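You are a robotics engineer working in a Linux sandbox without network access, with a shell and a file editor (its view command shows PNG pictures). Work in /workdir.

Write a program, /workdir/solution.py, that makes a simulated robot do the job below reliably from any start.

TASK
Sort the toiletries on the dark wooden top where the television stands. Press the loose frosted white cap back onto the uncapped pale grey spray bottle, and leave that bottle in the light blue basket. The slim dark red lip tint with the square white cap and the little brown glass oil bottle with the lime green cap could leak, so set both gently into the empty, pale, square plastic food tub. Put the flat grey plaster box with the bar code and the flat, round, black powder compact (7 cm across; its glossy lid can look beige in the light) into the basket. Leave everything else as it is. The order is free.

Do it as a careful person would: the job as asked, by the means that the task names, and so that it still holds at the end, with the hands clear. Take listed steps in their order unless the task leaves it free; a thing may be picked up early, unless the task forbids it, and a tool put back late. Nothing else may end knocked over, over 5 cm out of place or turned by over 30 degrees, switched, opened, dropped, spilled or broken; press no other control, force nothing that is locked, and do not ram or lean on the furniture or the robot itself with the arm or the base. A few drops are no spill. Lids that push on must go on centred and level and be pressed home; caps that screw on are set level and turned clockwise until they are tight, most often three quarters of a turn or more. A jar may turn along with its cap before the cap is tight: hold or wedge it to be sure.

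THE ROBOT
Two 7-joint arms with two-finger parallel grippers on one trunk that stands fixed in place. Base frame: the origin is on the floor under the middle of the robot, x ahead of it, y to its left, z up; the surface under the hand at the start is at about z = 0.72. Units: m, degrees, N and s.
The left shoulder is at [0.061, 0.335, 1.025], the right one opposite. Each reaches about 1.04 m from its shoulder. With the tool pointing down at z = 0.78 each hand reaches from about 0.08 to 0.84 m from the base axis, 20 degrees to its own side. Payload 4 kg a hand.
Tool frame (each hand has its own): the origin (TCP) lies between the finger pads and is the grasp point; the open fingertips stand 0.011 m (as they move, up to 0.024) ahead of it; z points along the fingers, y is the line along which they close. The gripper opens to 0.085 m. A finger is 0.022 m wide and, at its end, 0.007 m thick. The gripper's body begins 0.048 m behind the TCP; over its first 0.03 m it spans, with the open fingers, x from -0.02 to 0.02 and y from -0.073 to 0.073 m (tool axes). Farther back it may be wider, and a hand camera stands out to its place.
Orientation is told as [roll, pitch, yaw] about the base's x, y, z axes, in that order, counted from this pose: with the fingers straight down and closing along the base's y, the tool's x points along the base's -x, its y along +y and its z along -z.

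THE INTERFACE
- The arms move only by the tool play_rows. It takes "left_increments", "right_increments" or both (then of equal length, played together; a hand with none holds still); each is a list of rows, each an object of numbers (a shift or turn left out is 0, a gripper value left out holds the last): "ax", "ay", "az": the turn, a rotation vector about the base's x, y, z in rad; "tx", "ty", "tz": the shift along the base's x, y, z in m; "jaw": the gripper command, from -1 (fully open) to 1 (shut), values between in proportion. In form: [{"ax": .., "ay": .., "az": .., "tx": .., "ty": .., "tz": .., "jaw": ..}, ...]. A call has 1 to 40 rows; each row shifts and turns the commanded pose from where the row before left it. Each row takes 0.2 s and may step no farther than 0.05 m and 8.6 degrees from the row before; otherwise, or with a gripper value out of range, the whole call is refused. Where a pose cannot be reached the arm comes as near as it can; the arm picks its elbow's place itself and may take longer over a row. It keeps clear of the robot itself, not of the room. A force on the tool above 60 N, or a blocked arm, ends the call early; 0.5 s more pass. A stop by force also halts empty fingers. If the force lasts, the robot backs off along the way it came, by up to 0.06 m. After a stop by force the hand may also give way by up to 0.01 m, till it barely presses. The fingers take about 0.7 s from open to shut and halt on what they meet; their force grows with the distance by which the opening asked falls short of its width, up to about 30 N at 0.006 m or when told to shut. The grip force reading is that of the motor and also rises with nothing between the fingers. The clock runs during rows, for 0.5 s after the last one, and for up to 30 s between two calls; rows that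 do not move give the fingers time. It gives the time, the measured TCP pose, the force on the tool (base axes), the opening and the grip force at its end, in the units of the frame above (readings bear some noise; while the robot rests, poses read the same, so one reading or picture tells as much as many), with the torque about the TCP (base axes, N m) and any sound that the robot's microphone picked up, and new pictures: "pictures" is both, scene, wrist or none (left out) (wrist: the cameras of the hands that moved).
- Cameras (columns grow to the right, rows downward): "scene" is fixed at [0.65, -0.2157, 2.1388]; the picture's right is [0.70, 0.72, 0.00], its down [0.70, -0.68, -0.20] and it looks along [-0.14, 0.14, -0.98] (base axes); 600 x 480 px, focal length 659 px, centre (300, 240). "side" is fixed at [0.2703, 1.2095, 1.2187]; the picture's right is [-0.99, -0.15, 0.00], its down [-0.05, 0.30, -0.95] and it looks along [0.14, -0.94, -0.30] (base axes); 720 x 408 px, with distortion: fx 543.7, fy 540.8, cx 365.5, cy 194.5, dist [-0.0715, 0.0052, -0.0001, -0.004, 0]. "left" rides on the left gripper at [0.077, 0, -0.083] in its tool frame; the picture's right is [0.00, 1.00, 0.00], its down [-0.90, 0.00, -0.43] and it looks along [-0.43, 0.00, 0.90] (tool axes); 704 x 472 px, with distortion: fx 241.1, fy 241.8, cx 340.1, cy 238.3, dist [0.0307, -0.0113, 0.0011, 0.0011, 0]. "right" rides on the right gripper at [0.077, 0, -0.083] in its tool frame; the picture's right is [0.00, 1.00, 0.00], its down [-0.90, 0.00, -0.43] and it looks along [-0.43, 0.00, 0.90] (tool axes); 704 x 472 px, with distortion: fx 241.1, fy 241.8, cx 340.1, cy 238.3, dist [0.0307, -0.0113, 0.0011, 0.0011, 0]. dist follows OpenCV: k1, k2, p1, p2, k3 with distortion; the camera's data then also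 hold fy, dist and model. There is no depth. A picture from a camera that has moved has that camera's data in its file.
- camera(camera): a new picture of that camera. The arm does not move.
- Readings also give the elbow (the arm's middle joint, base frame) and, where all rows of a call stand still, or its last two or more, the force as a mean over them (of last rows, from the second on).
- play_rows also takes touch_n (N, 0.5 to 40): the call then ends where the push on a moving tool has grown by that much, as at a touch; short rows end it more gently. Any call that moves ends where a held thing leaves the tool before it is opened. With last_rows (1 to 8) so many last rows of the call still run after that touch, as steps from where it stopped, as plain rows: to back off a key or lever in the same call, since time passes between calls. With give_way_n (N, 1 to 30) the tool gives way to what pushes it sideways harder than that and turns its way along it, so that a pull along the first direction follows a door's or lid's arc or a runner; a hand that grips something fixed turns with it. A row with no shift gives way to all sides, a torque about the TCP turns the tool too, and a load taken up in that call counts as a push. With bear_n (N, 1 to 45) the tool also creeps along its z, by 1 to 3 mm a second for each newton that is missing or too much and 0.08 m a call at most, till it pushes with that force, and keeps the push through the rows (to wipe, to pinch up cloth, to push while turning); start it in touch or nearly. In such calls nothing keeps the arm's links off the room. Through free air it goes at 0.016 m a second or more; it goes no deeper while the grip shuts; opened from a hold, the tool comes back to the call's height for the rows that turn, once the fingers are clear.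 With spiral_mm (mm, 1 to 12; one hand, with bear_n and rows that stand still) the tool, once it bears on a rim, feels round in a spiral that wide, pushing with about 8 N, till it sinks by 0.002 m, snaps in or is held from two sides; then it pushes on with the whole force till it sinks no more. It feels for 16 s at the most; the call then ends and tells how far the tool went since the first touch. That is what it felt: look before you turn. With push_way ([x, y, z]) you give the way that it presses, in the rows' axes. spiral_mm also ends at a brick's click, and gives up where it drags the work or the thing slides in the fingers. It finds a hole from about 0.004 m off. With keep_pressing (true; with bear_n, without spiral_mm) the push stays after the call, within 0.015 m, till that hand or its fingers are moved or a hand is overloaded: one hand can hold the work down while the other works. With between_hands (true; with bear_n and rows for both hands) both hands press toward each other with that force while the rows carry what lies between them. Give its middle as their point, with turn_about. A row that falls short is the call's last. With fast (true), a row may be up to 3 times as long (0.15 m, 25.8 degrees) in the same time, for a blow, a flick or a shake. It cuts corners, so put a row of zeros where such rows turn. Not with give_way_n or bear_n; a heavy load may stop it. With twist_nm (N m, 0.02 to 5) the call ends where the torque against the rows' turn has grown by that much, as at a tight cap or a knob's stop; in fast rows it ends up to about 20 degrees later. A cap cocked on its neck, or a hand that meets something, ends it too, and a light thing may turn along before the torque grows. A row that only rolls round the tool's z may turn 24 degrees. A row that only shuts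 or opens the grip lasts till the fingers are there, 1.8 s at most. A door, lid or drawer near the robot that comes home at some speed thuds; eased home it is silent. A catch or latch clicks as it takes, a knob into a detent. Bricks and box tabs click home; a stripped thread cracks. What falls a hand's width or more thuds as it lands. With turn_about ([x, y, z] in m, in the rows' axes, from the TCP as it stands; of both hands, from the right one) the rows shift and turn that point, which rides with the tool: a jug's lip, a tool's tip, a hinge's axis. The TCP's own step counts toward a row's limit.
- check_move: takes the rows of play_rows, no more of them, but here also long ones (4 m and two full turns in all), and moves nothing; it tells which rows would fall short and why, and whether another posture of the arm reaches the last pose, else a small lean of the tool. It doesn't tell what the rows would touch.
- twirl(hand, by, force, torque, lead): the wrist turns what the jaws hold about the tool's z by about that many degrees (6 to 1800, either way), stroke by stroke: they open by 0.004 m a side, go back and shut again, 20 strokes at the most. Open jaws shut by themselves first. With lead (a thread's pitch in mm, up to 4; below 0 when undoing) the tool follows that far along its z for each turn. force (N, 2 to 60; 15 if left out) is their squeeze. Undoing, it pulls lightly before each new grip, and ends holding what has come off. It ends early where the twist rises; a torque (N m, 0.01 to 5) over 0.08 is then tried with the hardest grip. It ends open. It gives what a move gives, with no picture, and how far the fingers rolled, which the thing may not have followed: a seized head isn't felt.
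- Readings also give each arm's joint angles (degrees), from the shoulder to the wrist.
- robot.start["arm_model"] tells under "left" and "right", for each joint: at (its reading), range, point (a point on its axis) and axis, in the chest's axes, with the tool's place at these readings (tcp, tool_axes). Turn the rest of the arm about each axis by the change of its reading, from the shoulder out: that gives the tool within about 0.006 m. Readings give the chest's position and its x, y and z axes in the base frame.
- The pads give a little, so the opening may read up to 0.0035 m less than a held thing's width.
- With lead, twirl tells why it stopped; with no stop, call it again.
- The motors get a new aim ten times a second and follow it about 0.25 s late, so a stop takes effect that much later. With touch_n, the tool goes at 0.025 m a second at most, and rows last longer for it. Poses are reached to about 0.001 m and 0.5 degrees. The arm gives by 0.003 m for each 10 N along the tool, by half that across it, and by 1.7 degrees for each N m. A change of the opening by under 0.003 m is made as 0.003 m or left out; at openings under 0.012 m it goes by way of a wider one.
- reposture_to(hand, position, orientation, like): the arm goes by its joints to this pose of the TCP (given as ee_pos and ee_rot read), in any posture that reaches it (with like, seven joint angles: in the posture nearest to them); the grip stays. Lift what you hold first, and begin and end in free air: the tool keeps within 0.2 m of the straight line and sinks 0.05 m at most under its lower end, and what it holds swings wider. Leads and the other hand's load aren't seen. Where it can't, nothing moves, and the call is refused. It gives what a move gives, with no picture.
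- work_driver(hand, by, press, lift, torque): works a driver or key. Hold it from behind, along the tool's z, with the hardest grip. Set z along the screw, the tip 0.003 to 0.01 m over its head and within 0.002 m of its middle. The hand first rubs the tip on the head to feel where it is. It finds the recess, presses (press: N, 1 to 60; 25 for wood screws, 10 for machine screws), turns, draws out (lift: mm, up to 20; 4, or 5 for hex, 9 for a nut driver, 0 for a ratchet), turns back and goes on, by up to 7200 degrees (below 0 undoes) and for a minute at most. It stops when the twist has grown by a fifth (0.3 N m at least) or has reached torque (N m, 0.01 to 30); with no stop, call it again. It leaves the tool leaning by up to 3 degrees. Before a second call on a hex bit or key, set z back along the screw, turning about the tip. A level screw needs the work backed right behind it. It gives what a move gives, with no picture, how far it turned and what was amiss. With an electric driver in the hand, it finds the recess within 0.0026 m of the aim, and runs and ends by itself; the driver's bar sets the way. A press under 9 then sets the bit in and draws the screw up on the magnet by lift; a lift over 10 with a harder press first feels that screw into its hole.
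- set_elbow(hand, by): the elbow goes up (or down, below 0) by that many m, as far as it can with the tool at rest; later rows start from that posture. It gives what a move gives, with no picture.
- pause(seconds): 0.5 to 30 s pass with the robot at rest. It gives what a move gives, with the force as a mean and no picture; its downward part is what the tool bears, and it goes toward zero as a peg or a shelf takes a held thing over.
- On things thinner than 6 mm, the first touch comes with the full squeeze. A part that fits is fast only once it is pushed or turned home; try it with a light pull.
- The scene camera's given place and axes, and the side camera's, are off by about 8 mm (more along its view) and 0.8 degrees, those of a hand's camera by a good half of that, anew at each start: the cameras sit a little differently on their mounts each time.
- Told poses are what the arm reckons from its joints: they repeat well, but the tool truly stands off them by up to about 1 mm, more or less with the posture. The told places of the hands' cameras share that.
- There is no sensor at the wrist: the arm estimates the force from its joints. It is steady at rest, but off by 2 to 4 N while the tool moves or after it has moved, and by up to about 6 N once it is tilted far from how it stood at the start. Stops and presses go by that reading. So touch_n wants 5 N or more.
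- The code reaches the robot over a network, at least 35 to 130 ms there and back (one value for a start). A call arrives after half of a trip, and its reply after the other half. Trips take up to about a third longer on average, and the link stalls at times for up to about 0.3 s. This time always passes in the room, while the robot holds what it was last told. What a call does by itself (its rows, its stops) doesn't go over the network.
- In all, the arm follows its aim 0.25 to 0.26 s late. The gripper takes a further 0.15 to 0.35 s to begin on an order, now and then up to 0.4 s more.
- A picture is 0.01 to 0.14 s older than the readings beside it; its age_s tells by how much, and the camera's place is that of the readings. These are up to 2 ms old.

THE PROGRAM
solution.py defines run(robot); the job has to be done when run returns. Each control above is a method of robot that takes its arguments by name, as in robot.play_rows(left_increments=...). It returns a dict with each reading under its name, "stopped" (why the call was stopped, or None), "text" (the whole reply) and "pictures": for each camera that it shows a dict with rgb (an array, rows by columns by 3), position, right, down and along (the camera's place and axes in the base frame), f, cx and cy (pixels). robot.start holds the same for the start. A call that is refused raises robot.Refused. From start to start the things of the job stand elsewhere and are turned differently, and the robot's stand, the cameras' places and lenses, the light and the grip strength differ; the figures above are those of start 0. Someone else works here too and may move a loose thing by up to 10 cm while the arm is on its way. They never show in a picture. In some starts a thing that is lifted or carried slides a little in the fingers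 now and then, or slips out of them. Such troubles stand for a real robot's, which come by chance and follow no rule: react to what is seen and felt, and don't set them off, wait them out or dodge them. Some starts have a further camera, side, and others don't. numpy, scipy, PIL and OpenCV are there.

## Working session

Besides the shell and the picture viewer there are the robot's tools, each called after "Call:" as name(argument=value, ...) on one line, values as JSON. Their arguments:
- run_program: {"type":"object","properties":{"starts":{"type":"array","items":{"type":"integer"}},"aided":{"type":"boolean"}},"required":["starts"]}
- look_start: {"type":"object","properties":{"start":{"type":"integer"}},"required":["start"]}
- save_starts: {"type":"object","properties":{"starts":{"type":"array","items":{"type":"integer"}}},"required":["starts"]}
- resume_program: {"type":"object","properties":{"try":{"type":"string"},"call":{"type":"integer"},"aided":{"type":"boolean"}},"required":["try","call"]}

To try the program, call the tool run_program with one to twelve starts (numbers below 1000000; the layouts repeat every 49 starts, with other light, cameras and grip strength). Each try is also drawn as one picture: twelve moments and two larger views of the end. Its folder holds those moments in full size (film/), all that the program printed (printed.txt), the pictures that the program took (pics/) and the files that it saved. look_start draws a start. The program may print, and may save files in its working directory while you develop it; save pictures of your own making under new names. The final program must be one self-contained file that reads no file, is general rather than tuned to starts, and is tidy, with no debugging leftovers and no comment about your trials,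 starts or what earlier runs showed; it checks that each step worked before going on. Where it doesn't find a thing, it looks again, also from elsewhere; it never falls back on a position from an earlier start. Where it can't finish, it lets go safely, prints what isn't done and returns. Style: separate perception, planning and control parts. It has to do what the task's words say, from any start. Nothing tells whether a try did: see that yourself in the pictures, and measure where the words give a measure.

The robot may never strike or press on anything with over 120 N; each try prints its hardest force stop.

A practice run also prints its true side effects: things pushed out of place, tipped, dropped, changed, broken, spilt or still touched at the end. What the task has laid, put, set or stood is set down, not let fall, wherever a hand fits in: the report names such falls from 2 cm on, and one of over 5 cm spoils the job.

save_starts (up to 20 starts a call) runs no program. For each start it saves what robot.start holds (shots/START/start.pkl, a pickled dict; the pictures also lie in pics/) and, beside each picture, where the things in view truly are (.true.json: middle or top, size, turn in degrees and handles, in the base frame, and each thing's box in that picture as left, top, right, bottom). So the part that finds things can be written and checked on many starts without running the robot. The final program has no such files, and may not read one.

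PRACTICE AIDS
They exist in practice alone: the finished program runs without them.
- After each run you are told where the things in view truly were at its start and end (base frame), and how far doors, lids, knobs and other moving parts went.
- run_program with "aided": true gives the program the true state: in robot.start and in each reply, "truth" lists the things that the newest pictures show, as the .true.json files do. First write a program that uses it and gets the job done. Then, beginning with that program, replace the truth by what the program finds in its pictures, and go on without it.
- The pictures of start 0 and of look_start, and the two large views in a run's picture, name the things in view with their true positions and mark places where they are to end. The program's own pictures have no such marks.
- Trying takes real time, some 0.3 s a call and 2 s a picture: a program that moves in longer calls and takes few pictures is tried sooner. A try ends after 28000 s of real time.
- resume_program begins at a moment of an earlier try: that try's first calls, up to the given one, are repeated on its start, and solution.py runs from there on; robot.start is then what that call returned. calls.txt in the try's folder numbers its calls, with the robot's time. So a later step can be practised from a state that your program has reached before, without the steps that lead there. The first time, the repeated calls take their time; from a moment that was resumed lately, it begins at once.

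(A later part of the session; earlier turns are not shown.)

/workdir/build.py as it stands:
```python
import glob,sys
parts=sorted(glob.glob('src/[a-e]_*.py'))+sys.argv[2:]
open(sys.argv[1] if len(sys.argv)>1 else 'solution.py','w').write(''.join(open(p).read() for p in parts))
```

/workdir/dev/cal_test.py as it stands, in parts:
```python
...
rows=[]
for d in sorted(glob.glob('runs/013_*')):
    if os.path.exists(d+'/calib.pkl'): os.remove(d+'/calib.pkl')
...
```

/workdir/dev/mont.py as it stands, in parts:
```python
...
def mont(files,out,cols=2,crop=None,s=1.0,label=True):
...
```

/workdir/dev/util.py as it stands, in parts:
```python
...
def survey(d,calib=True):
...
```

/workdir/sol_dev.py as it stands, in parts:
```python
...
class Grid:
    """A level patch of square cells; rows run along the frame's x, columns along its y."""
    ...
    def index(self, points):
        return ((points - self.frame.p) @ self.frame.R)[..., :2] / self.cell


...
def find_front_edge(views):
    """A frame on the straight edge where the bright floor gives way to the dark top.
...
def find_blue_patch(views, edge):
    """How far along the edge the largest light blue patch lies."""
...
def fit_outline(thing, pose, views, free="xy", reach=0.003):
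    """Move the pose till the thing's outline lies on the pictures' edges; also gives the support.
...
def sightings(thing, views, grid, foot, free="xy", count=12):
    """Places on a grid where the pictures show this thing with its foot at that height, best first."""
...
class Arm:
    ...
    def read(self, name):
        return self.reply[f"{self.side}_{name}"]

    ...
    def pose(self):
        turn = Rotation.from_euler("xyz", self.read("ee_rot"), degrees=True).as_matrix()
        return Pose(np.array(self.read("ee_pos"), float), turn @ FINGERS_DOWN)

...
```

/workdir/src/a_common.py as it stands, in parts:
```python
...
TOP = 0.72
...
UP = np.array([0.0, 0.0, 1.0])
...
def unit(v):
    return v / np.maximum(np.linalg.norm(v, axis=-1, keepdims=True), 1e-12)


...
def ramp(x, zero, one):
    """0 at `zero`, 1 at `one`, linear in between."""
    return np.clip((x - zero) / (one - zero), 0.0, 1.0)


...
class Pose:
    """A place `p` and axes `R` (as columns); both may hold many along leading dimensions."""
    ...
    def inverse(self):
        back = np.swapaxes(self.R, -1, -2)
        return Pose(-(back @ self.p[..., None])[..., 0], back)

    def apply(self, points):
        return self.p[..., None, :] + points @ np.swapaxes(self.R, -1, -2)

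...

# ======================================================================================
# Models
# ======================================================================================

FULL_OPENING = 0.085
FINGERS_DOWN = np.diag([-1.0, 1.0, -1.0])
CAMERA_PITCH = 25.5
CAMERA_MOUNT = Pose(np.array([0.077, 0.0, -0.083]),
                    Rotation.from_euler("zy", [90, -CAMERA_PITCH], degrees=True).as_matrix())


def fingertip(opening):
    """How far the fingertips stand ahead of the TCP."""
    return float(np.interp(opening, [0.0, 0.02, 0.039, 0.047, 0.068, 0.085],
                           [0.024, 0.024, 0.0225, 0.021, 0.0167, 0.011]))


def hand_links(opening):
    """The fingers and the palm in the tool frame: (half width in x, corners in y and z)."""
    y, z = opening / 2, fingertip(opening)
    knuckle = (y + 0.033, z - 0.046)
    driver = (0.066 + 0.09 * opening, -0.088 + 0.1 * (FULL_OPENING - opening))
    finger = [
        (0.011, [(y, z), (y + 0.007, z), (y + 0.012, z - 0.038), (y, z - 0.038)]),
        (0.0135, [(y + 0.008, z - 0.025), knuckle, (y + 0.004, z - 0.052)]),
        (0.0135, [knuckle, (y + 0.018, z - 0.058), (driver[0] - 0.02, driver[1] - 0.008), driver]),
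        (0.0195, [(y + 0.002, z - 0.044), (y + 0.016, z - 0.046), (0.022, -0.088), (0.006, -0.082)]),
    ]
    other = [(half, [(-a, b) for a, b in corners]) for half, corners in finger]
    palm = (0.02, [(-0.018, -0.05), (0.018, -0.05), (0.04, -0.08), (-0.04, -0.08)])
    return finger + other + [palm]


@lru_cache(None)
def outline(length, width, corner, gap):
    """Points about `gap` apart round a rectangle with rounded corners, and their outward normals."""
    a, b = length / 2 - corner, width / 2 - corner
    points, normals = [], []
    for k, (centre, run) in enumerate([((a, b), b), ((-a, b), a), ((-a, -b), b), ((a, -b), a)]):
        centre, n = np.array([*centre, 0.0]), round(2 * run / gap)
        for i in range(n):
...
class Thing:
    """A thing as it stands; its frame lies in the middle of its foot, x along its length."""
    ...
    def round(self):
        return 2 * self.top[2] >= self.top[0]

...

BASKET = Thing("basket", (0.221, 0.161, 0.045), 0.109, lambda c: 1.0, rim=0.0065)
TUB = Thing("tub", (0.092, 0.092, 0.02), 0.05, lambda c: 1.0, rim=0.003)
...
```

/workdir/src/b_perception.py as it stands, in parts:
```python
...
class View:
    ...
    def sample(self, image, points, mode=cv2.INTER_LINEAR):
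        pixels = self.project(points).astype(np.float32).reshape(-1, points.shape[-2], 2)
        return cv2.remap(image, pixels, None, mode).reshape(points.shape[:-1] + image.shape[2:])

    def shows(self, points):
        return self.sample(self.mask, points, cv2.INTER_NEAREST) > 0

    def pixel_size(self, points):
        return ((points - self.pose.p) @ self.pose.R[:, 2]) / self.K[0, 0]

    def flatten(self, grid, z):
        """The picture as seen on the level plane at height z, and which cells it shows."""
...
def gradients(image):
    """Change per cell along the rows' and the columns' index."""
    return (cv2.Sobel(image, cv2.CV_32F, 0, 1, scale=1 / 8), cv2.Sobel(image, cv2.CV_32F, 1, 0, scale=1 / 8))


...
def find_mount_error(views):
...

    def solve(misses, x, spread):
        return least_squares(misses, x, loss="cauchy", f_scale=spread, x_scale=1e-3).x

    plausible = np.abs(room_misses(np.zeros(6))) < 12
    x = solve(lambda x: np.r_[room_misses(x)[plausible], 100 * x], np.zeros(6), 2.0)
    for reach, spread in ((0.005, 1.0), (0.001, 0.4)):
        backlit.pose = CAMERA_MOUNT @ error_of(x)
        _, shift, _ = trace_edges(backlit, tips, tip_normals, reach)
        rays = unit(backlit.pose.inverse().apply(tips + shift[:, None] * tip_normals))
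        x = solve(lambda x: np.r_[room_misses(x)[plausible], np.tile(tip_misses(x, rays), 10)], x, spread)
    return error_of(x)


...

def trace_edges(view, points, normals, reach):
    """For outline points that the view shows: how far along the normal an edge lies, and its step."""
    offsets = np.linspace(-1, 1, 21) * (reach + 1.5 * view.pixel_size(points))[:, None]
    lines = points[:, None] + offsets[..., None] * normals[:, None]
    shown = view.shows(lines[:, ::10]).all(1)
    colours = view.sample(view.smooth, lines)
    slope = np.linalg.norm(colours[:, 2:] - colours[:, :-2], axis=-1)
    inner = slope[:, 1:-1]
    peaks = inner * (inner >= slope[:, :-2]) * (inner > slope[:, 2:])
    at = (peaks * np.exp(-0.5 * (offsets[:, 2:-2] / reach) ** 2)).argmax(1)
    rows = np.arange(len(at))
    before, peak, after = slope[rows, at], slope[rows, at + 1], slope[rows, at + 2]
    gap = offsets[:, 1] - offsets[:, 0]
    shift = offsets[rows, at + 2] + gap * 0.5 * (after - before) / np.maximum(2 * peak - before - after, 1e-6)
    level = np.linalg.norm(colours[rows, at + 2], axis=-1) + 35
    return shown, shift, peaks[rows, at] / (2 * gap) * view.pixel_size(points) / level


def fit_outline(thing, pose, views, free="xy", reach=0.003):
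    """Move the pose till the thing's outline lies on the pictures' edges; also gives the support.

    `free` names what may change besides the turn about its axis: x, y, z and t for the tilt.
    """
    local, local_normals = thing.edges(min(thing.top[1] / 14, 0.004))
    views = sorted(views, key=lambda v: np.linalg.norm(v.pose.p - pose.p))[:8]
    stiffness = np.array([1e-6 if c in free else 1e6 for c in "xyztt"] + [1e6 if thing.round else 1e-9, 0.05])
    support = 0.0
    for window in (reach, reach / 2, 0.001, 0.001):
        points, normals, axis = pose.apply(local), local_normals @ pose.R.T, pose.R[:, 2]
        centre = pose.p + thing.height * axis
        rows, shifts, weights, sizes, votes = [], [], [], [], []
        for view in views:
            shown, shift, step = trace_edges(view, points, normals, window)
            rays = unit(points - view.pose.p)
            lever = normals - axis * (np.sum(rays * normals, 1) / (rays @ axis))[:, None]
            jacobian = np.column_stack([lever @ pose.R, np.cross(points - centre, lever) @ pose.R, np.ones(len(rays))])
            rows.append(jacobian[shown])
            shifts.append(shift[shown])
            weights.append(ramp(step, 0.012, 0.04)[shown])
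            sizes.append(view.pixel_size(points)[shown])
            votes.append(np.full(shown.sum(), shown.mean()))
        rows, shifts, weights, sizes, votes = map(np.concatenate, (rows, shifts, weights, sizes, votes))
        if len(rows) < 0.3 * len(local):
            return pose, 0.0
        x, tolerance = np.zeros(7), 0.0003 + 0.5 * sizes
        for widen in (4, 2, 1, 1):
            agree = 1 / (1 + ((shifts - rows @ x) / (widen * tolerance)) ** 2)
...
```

View /workdir/pics/m1.png

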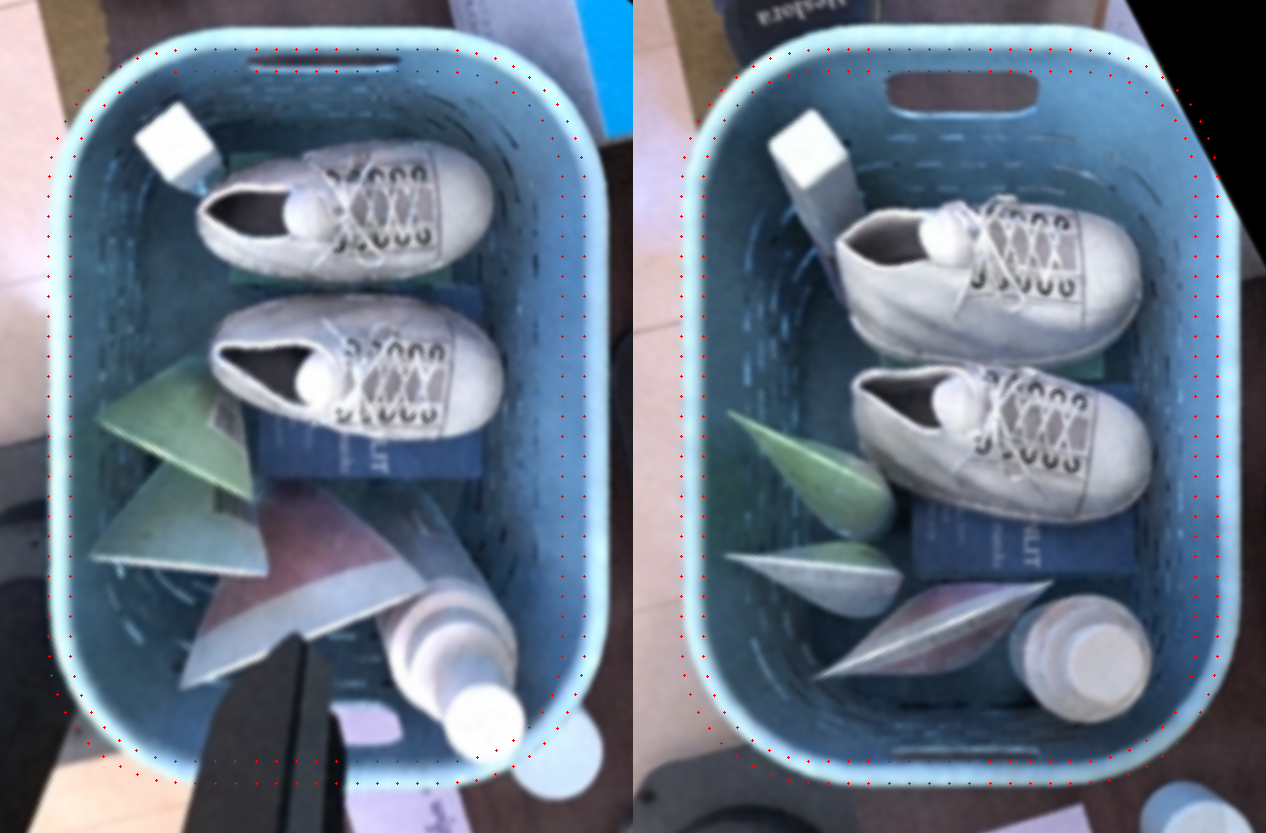

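```bash
cd /workdir; python - <<'EOF'
from dev.util import *
D=[survey(d) for d in sorted(glob.glob('runs/013_*'))[1:5]]
from scipy.optimize import minimize
f=lambda x:-np.mean([fit_outline(replace(BASKET,top=(x[0]/1e3,x[1]/1e3,x[2]/1e3),rim=x[3]/1e3,height=x[4]/1e3),P['basket'],[v for v in V if v.camera=='right'])[1] for V,P,W in D])
x0=np.array([227.5,167.5,50,6.5,107.]); r=minimize(f,x0,method='Nelder-Mead',options=dict(initial_simplex=np.vstack([x0,x0+np.diag([-1,-1,3,0.5,1])]),maxfev=120)); print(np.round(r.x,1),r.fun)
EOF
python - <<'EOF'
s=open('src/a_common.py').read()
a=s.index('BASKET = Thing')
s=s[:a]+'''def pale_blue(c):
    return ramp(c.blue - c.red, 0.03, 0.12) * ramp(c.blue - c.red, 0.9, 0.6) * ramp(c.light, -0.9, -0.5)


def neutral(c):
    return ramp(abs(c.red) + abs(c.blue), 0.45, 0.28)


def plain_white(c):
    return neutral(c) * ramp(c.light, -0.9, -0.4) * ramp(c.spread, 0.5, 0.25) * ramp(c.contrast, 0.0, 0.2)


def lime(c):
    return ramp(c.blue, -0.25, -0.45) * ramp(c.red, -0.5, -0.3) * ramp(c.red, 0.15, 0.05)


def printed_grey(c):
    return neutral(c) * ramp(c.spread, 0.12, 0.25) * ramp(c.light, -1.3, -0.9)


def glossy_black(c):
    return ramp(abs(c.red) + abs(c.blue), 0.6, 0.35) * (1 - 0.25 * ramp(c.light, -0.6, -0.2))


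BASKET = Thing("basket", (0.227, 0.167, 0.05), 0.108, pale_blue, rim=0.0065)
TUB = Thing("tub", (0.092, 0.092, 0.02), 0.05, lambda c: neutral(c) * ramp(c.light, -1.0, -0.6), rim=0.003)
BOTTLE = Thing("spray bottle", (0.0205, 0.0205, 0.01025), 0.132, plain_white, girth=0.039)
CAP = Thing("cap", (0.0385, 0.0385, 0.01925), 0.036, plain_white)
TINT = Thing("lip tint", (0.0175, 0.0175, 0.001), 0.101, plain_white)
OIL = Thing("oil bottle", (0.015, 0.015, 0.0075), 0.073, lime, girth=0.021)
PLASTERS = Thing("plaster box", (0.06, 0.047, 0.0), 0.018, printed_grey)
COMPACT = Thing("powder compact", (0.0675, 0.0675, 0.03375), 0.017, glossy_black)
'''
open('src/a_common.py','w').write(s)
EOF
python build.py sol_dev.py; cat > dev/det_test.py <<'EOF'
from dev.util import *
for d in sys.argv[1:]:
    t=time.time(); V,P,W=survey(d); e=find_front_edge(V); m=find_blue_patch(V,e); ew=W.inverse()@e
    g=Grid(e@Pose(np.array([-0.045,m-0.7,0]),np.eye(3)),(230,930),0.0015)
    print(d,'edge',np.round(ew.apply(np.array([[0,m,0]]))[0],3),round(ew.yaw,1))
    for th in ALL:
        t=time.time(); S=sightings(th,V,g,P[th.name].p[2] if P[th.name] else TOP)
        print('  %-15s'%th.name,' | '.join('%s %.2f %.2f'%(np.round((s.pose.p-P[th.name].p)[:2]*1000).astype(int),s.support,s.likeness) for s in S),' t%.1f'%(time.time()-t))
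EOF
python -m dev.det_test runs/013_start1 runs/013_start14 runs/013_start35
```

```text
[227.5 167.5  55.8   6.4 107.8] -0.9526928077976091
runs/013_start1 edge [ 0.375 -0.12   0.   ] 0.0
  basket          [0 0] 0.68 1.00 | [ -9 -38] 0.51 1.00 | [13 60] 0.39 1.00  t4.6
  tub             [ 1 -2] 1.00 1.00 | [ -6 -14] 0.46 0.99 | [-12 -25] 0.40 1.00  t1.0
  spray bottle    [0 0] 0.75 1.00 | [ 45 616] 0.46 0.59 | [-63 666] 0.42 0.47  t0.2
  cap             [-1  0] 0.89 1.00 | [  32 -194] 0.58 0.98 | [118 835] 0.59 0.34  t0.2
  lip tint        [ 0 -2] 0.79 1.00 | [ -7 527] 0.57 0.04 | [217 540] 0.96 0.00  t0.3
  oil bottle      [ 0 -2] 0.95 1.00  t0.2
  plaster box     [-1 -1] 0.88 1.00 | [ 82 -49] 0.76 1.00 | [138 -64] 0.71 1.00  t0.9
  powder compact  [ 0 -2] 0.91 1.00 | [  21 -790] 0.60 1.00 | [-163 -660] 0.45 0.92  t0.2
runs/013_start14 edge [ 0.379 -0.083  0.   ] -0.5
  basket          [ 0 -2] 0.50 1.00 | [ 41 -12] 0.48 1.00 | [48 28] 0.36 0.80  t4.6
  tub             [ 1 -2] 0.95 1.00 | [-279 -298] 0.63 0.88 | [-554 -690] 0.36 1.00  t1.0
  spray bottle    [0 0] 0.70 1.00 | [482 222] 0.40 1.00  t0.2
  cap             [0 1] 0.88 1.00 | [-274 -302] 0.58 0.92 | [-124 -104] 0.60 0.61  t0.2
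  lip tint        [401  68] 0.81 1.00 | [418  85] 0.82 0.94 | [ 0 -2] 0.69 1.00  t0.3
  oil bottle      [ 1 -3] 0.88 1.00  t0.2
  plaster box     [0 0] 0.97 1.00 | [ 26 -91] 0.82 1.00 | [  55 -142] 0.56 1.00  t0.9
  powder compact  [ 1 -2] 0.91 1.00 | [-582 -353] 0.61 0.87 | [-599 -352] 0.55 0.86  t0.2
runs/013_start35 edge [ 0.375 -0.08   0.   ] 0.0
  basket          [ 2 -2] 0.59 1.00 | [39 19] 0.51 1.00 | [13 47] 0.39 1.00  t4.7
  tub             [3 0] 1.00 1.00 | [-12 -20] 0.47 1.00 | [15 -9] 0.43 1.00  t1.0
  spray bottle    [ 1 -3] 0.69 1.00 | [122 563] 0.86 0.18 | [129 527] 0.34 0.41  t0.2
  cap             [ 0 -3] 0.94 1.00  t0.2
  lip tint        [ 3 -1] 0.85 1.00 | [207 244] 0.53 1.00 | [204 267] 0.51 1.00  t0.3
  oil bottle      [ 4 -1] 0.94 1.00 | [  65 -759] 0.60 1.00  t0.2
  plaster box     [ 0 -2] 0.93 1.00 | [ 81 -50] 0.74 1.00 | [138 -66] 0.63 1.00  t0.9
  powder compact  [ 3 -1] 0.89 1.00 | [-151 -646] 0.62 0.91 | [-162 -659] 0.61 0.91  t0.2
```

```bash
cd /workdir; python - <<'EOF'
s=open('src/a_common.py').read()
s=s.replace("(0.227, 0.167, 0.05), 0.108","(0.2275, 0.1675, 0.056), 0.108")
open('src/a_common.py','w').write(s)
s=open('src/b_perception.py').read()
a=s.index('def trace_edges'); b=s.index('def fit_outline')
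s=s[:a]+'''def trace_edges(view, points, normals, ways, reach):
    """For points of an outline: whether the view shows them, how far along the normal an edge
    lies, and how sharp that edge is (little where it runs across the outline's way)."""
    size = view.pixel_size(points)
    offsets = np.linspace(-1, 1, 21) * (reach + 1.5 * size)[:, None]
    lines = points[:, None] + offsets[..., None] * normals[:, None]
    colours = view.sample(view.smooth, lines)
    gap = offsets[:, 1] - offsets[:, 0]
    slope = np.linalg.norm(colours[:, 2:] - colours[:, :-2], axis=-1) * (size / (2 * gap))[:, None]
    inner = slope[:, 1:-1]
    peaks = inner * (inner >= slope[:, :-2]) * (inner > slope[:, 2:])
    at = (peaks * np.exp(-0.5 * (offsets[:, 2:-2] / reach) ** 2)).argmax(1)
    rows = np.arange(len(at))
    before, peak, after = slope[rows, at], slope[rows, at + 1], slope[rows, at + 2]
    between = np.clip(0.5 * (after - before) / np.maximum(2 * peak - before - after, 1e-6), -1, 1)
    aside = view.sample(view.smooth, lines[rows, at + 2, None] + (ways * size[:, None])[:, None] * [[-1], [1]])
    crossing = np.linalg.norm(aside[:, 1] - aside[:, 0], axis=-1) / 2
    level = np.linalg.norm(colours[rows, at + 2], axis=-1) + 35
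    shown = view.shows(lines[:, ::10]).all(1)
    return shown, offsets[rows, at + 2] + gap * between, (peaks[rows, at] - 2.5 * crossing) / level


'''+s[b:]
s=s.replace("trace_edges(view, points, normals, window)","trace_edges(view, points, normals, np.cross(axis, normals), window)")
s=s.replace("trace_edges(backlit, tips, tip_normals, reach)","trace_edges(backlit, tips, tip_normals, tip_ways, reach)")
s=s.replace("ramp(step, 0.012, 0.04)","ramp(step, 0.005, 0.025)")
s+='''

# ======================================================================================
# Perception: heights
# ======================================================================================

def stereo_points(a, b):
    """Points of the room from two pictures taken side by side from above."""
    focal, width, height = a.K[0, 0], 680, 520
    base = np.linalg.norm(b.pose.p - a.pose.p)
    right = (b.pose.p - a.pose.p) / base
    along = unit(right * right[2] - UP)
    axes = np.column_stack([right, np.cross(along, right), along])
    above = (a.pose.p[2] + b.pose.p[2]) / 2 - TOP
    least = int(0.85 * focal * base / (above + 0.1))
    span = 16 * int(np.clip((focal * base / max(above - 0.16, 0.04) - least) // 16 + 1, 3, 10))
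    images, masks, centres = [], [], [width / 2 + 80 - least / 2, width / 2 + 80 + least / 2]
    for view, centre in zip((a, b), centres):
        K = np.array([[focal, 0, centre], [0, focal, height / 2], [0, 0, 1]])
        H = K @ axes.T @ view.pose.R @ np.linalg.inv(view.K)
        images.append(cv2.warpPerspective((255 * (view.smooth / 255) ** 0.6).astype(np.uint8), H, (width, height)))
        masks.append(cv2.warpPerspective(view.mask, H, (width, height), flags=cv2.INTER_NEAREST) > 0)
    matcher = cv2.StereoSGBM_create(0, span, 5, P1=600, P2=2400, disp12MaxDiff=1, preFilterCap=31,
                                    uniquenessRatio=12, speckleWindowSize=40, speckleRange=1,
                                    mode=cv2.STEREO_SGBM_MODE_HH)
    disparity = matcher.compute(*images) / 16
    texture = cv2.blur(np.abs(gradients(cv2.cvtColor(images[0], cv2.COLOR_RGB2GRAY))[1]), (3, 3))
    rows, columns = np.nonzero((disparity > 0) & masks[0] & (texture > 1.5))
    disparity = disparity[rows, columns]
    partners = np.maximum(np.round(columns - disparity).astype(int), 0)
    differs = np.abs(images[0][rows, columns].astype(int) - images[1][rows, partners]).max(1)
    rays = np.column_stack([(columns - centres[0]) / focal, (rows - height / 2) / focal, np.ones(len(rows))])
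    points = a.pose.p + rays @ axes.T * (focal * base / (disparity + least))[:, None]
    return points[masks[1][rows, partners] & (differs < 45)]


def find_relief(views, grid):
    """For each cell, the greatest height that several pairs of pictures agree on (else the top's)."""
    shape, lowest = (*grid.shape, 64), TOP - 4 * grid.cell
    votes, hit = np.zeros(shape, np.uint8), np.zeros(shape, bool)
    for a, b in combinations(views, 2):
        apart = b.pose.p - a.pose.p
        if a.camera == b.camera and 0.03 < np.linalg.norm(apart) < 0.16 and abs(unit(apart)[2]) < 0.55:
            points = stereo_points(a, b)
            cells = np.round(np.column_stack([grid.index(points), (points[:, 2] - lowest) / grid.cell])).astype(int)
            seen = np.zeros(shape, bool)
            seen[tuple(cells[((cells >= 0) & (cells < shape)).all(1)].T)] = True
            hit |= seen
            votes += ndimage.maximum_filter(seen, (2, 2, 3))
    solid = hit & (votes >= 3)
    return np.maximum(lowest + grid.cell * (solid * np.arange(shape[2])).max(2), TOP)
'''
open('src/b_perception.py','w').write(s)
EOF
python build.py sol_dev.py; python -m dev.det_test runs/013_start14 runs/013_start1; python - <<'EOF'
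from dev.util import *
ims=[]
for d in sorted(glob.glob('runs/013_*')):
    V,P,W=survey(d); g=Grid(W@Pose(np.array([0.33,-0.65,0]),np.eye(3)),(140,420),0.003)
    t=time.time(); H=find_relief(V,g); print(time.time()-t); np.save(d+'/H.npy',H)
    im=cv2.applyColorMap(np.clip((H-0.72)/0.15*255,0,255).astype(np.uint8),cv2.COLORMAP_TURBO); ims.append(cv2.resize(im,None,fx=2.2,fy=2.2,interpolation=cv2.INTER_NEAREST))
mont(ims,'pics/m1.png',2)
EOF
```

```text
runs/013_start14 edge [ 0.379 -0.083  0.   ] -0.5
  basket          [0 1] 0.65 1.00 | [ -9 -41] 0.33 1.00 | [ 41 -12] 0.31 1.00  t4.7
  tub             [ 1 -2] 0.95 1.00 | [-279 -298] 0.30 0.85 | [-554 -690] 0.23 0.70  t1.0
  spray bottle    [0 0] 0.61 1.00 | [482 221] 0.41 1.00  t0.2
  cap             [0 1] 0.85 1.00 | [-274 -301] 0.24 0.91 | [-123 -104] 0.25 0.56  t0.2
  lip tint        [401  68] 0.61 1.00 | [ 0 -2] 0.59 1.00 | [418  85] 0.61 0.94  t0.3
  oil bottle      [ 1 -3] 0.82 1.00  t0.2
  plaster box     [0 0] 0.92 1.00 | [ 26 -91] 0.69 1.00 | [  55 -142] 0.41 1.00  t0.8
  powder compact  [ 1 -2] 0.80 1.00 | [-581 -354] 0.34 0.86 | [-599 -352] 0.33 0.86  t0.2
runs/013_start1 edge [ 0.375 -0.12   0.   ] 0.0
  basket          [0 0] 0.77 1.00 | [ 22 -35] 0.37 1.00 | [36 21] 0.26 0.87  t4.6
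  tub             [ 1 -2] 1.00 1.00 | [ -6 -14] 0.39 1.00 | [-12 -26] 0.38 1.00  t1.0
  spray bottle    [0 0] 0.70 1.00 | [ 45 617] 0.35 0.76 | [-63 666] 0.22 0.51  t0.2
  cap             [-1  0] 0.85 1.00 | [  32 -194] 0.32 0.98 | [117 835] 0.36 0.47  t0.2
  lip tint        [ 0 -2] 0.73 1.00 | [ -7 527] 0.43 0.05 | [217 540] 0.54 0.00  t0.3
  oil bottle      [ 0 -2] 0.92 1.00  t0.2
  plaster box     [-1 -1] 0.85 1.00 | [ 82 -49] 0.65 1.00 | [138 -64] 0.55 1.00  t1.0
  powder compact  [ 0 -2] 0.84 1.00 | [  20 -790] 0.31 1.00 | [-163 -660] 0.29 0.92  t0.2
5.599291086196899
6.223474979400635
5.565339803695679
5.552613258361816
5.851411581039429
5.821181535720825
```

View /workdir/pics/m1.png

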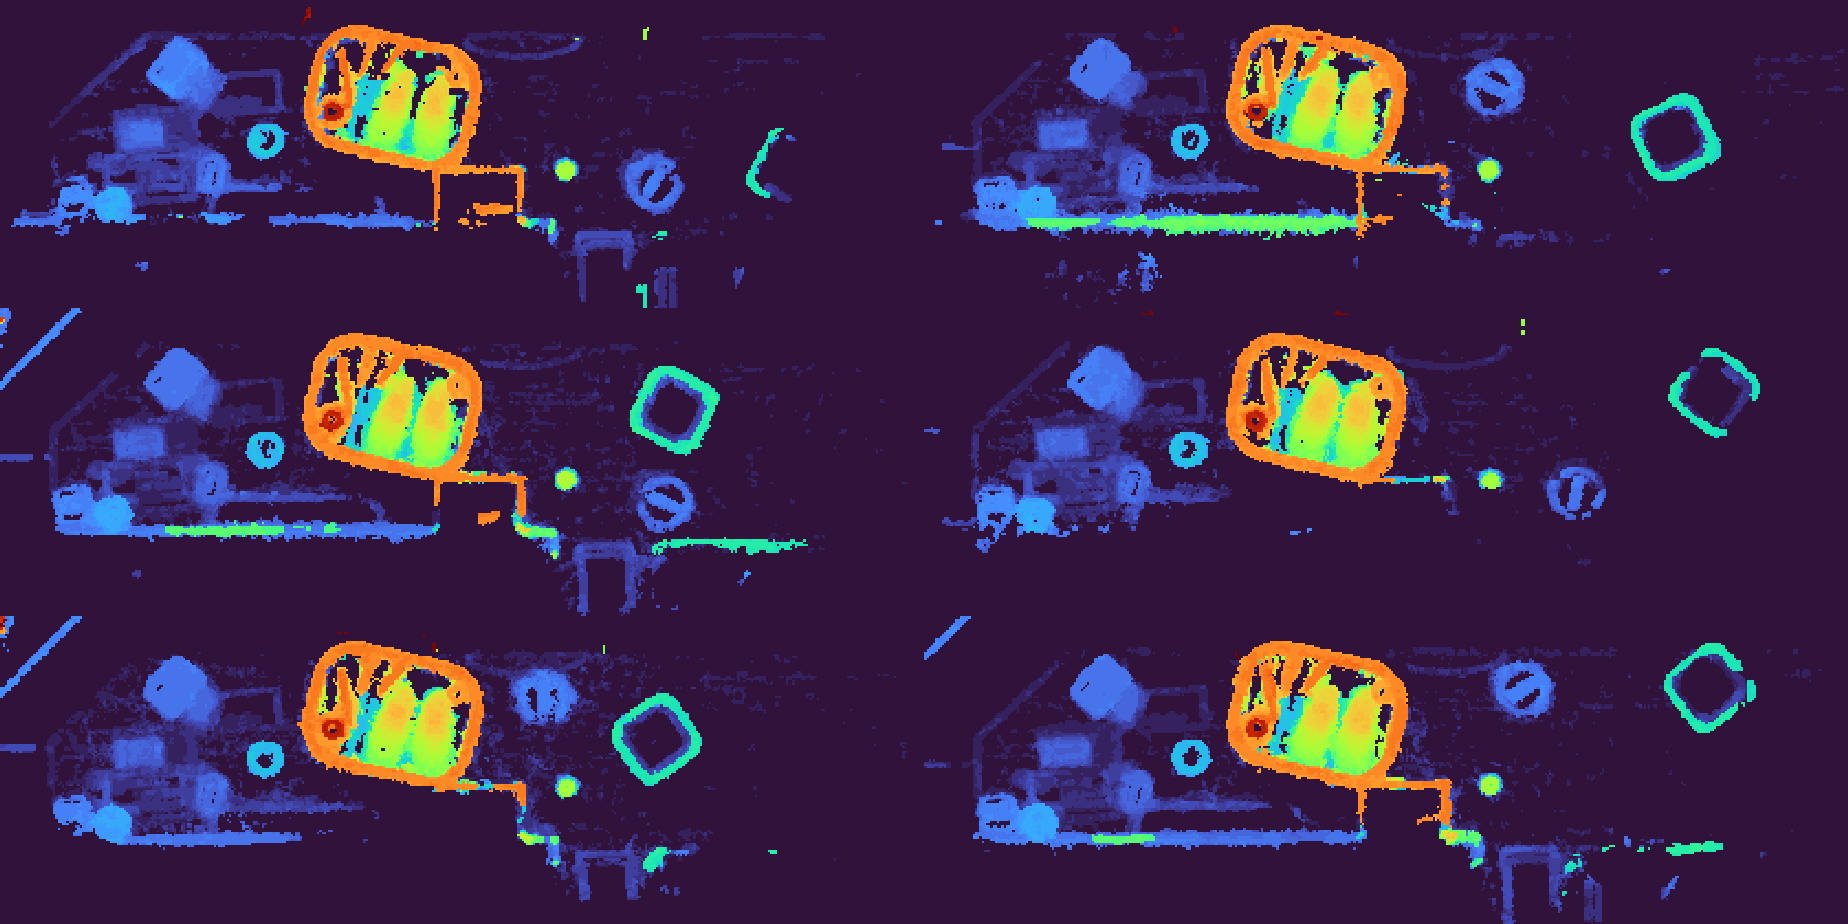

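```bash
cd /workdir; python - <<'EOF'
from dev.util import *
ims=[]
for d in sorted(glob.glob('runs/013_*')):
    V,P,W=survey(d); g=Grid(W@Pose(np.array([0.33,-0.75,0]),np.eye(3)),(110,280),0.005); row=[]
    for z in (0.80,0.86):
        dark=np.zeros(g.shape); n=np.zeros(g.shape)
        for v in V:
            im,sh=v.flatten(g,TOP); lum=np.exp(im).max(2)-20; ref=np.percentile(lum[12:42][sh[12:42]],30)
            im,sh=v.flatten(g,z); lum=np.exp(im).max(2)-20
            dark+=sh*(lum<0.6*ref); n+=sh
            if z==0.8: print(int(ref),end=' ')
        f=dark/np.maximum(n,1); im=cv2.applyColorMap((f*255).astype(np.uint8),cv2.COLORMAP_TURBO); im[n<1]=0
        im=cv2.resize(im,None,fx=3,fy=3,interpolation=cv2.INTER_NEAREST); cv2.rectangle(im,(int(0.115/0.005*3),int(0.3/0.005*3)),(int(0.855/0.005*3),int(0.39/0.005*3)),(255,255,255),1); ims.append(im)
    print()
mont(ims,'pics/m1.png',2)
EOF
```

```text
63 64 63 53 50 48 54 47 49 55 57 57 55 56 54 58 50 62 63 
115 71 74 71 70 68 86 79 90 82 77 69 72 82 71 74 76 86 74 
54 48 62 59 69 68 73 68 73 79 72 77 66 67 73 63 68 66 
45 54 45 40 51 41 42 42 43 48 62 62 68 60 61 63 53 65 69 
66 64 69 73 63 63 75 75 84 87 93 75 87 73 77 79 90 97 
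74 67 76 74 76 72 76 75 84 71 69 60 74 69 65 71 72 77 
```

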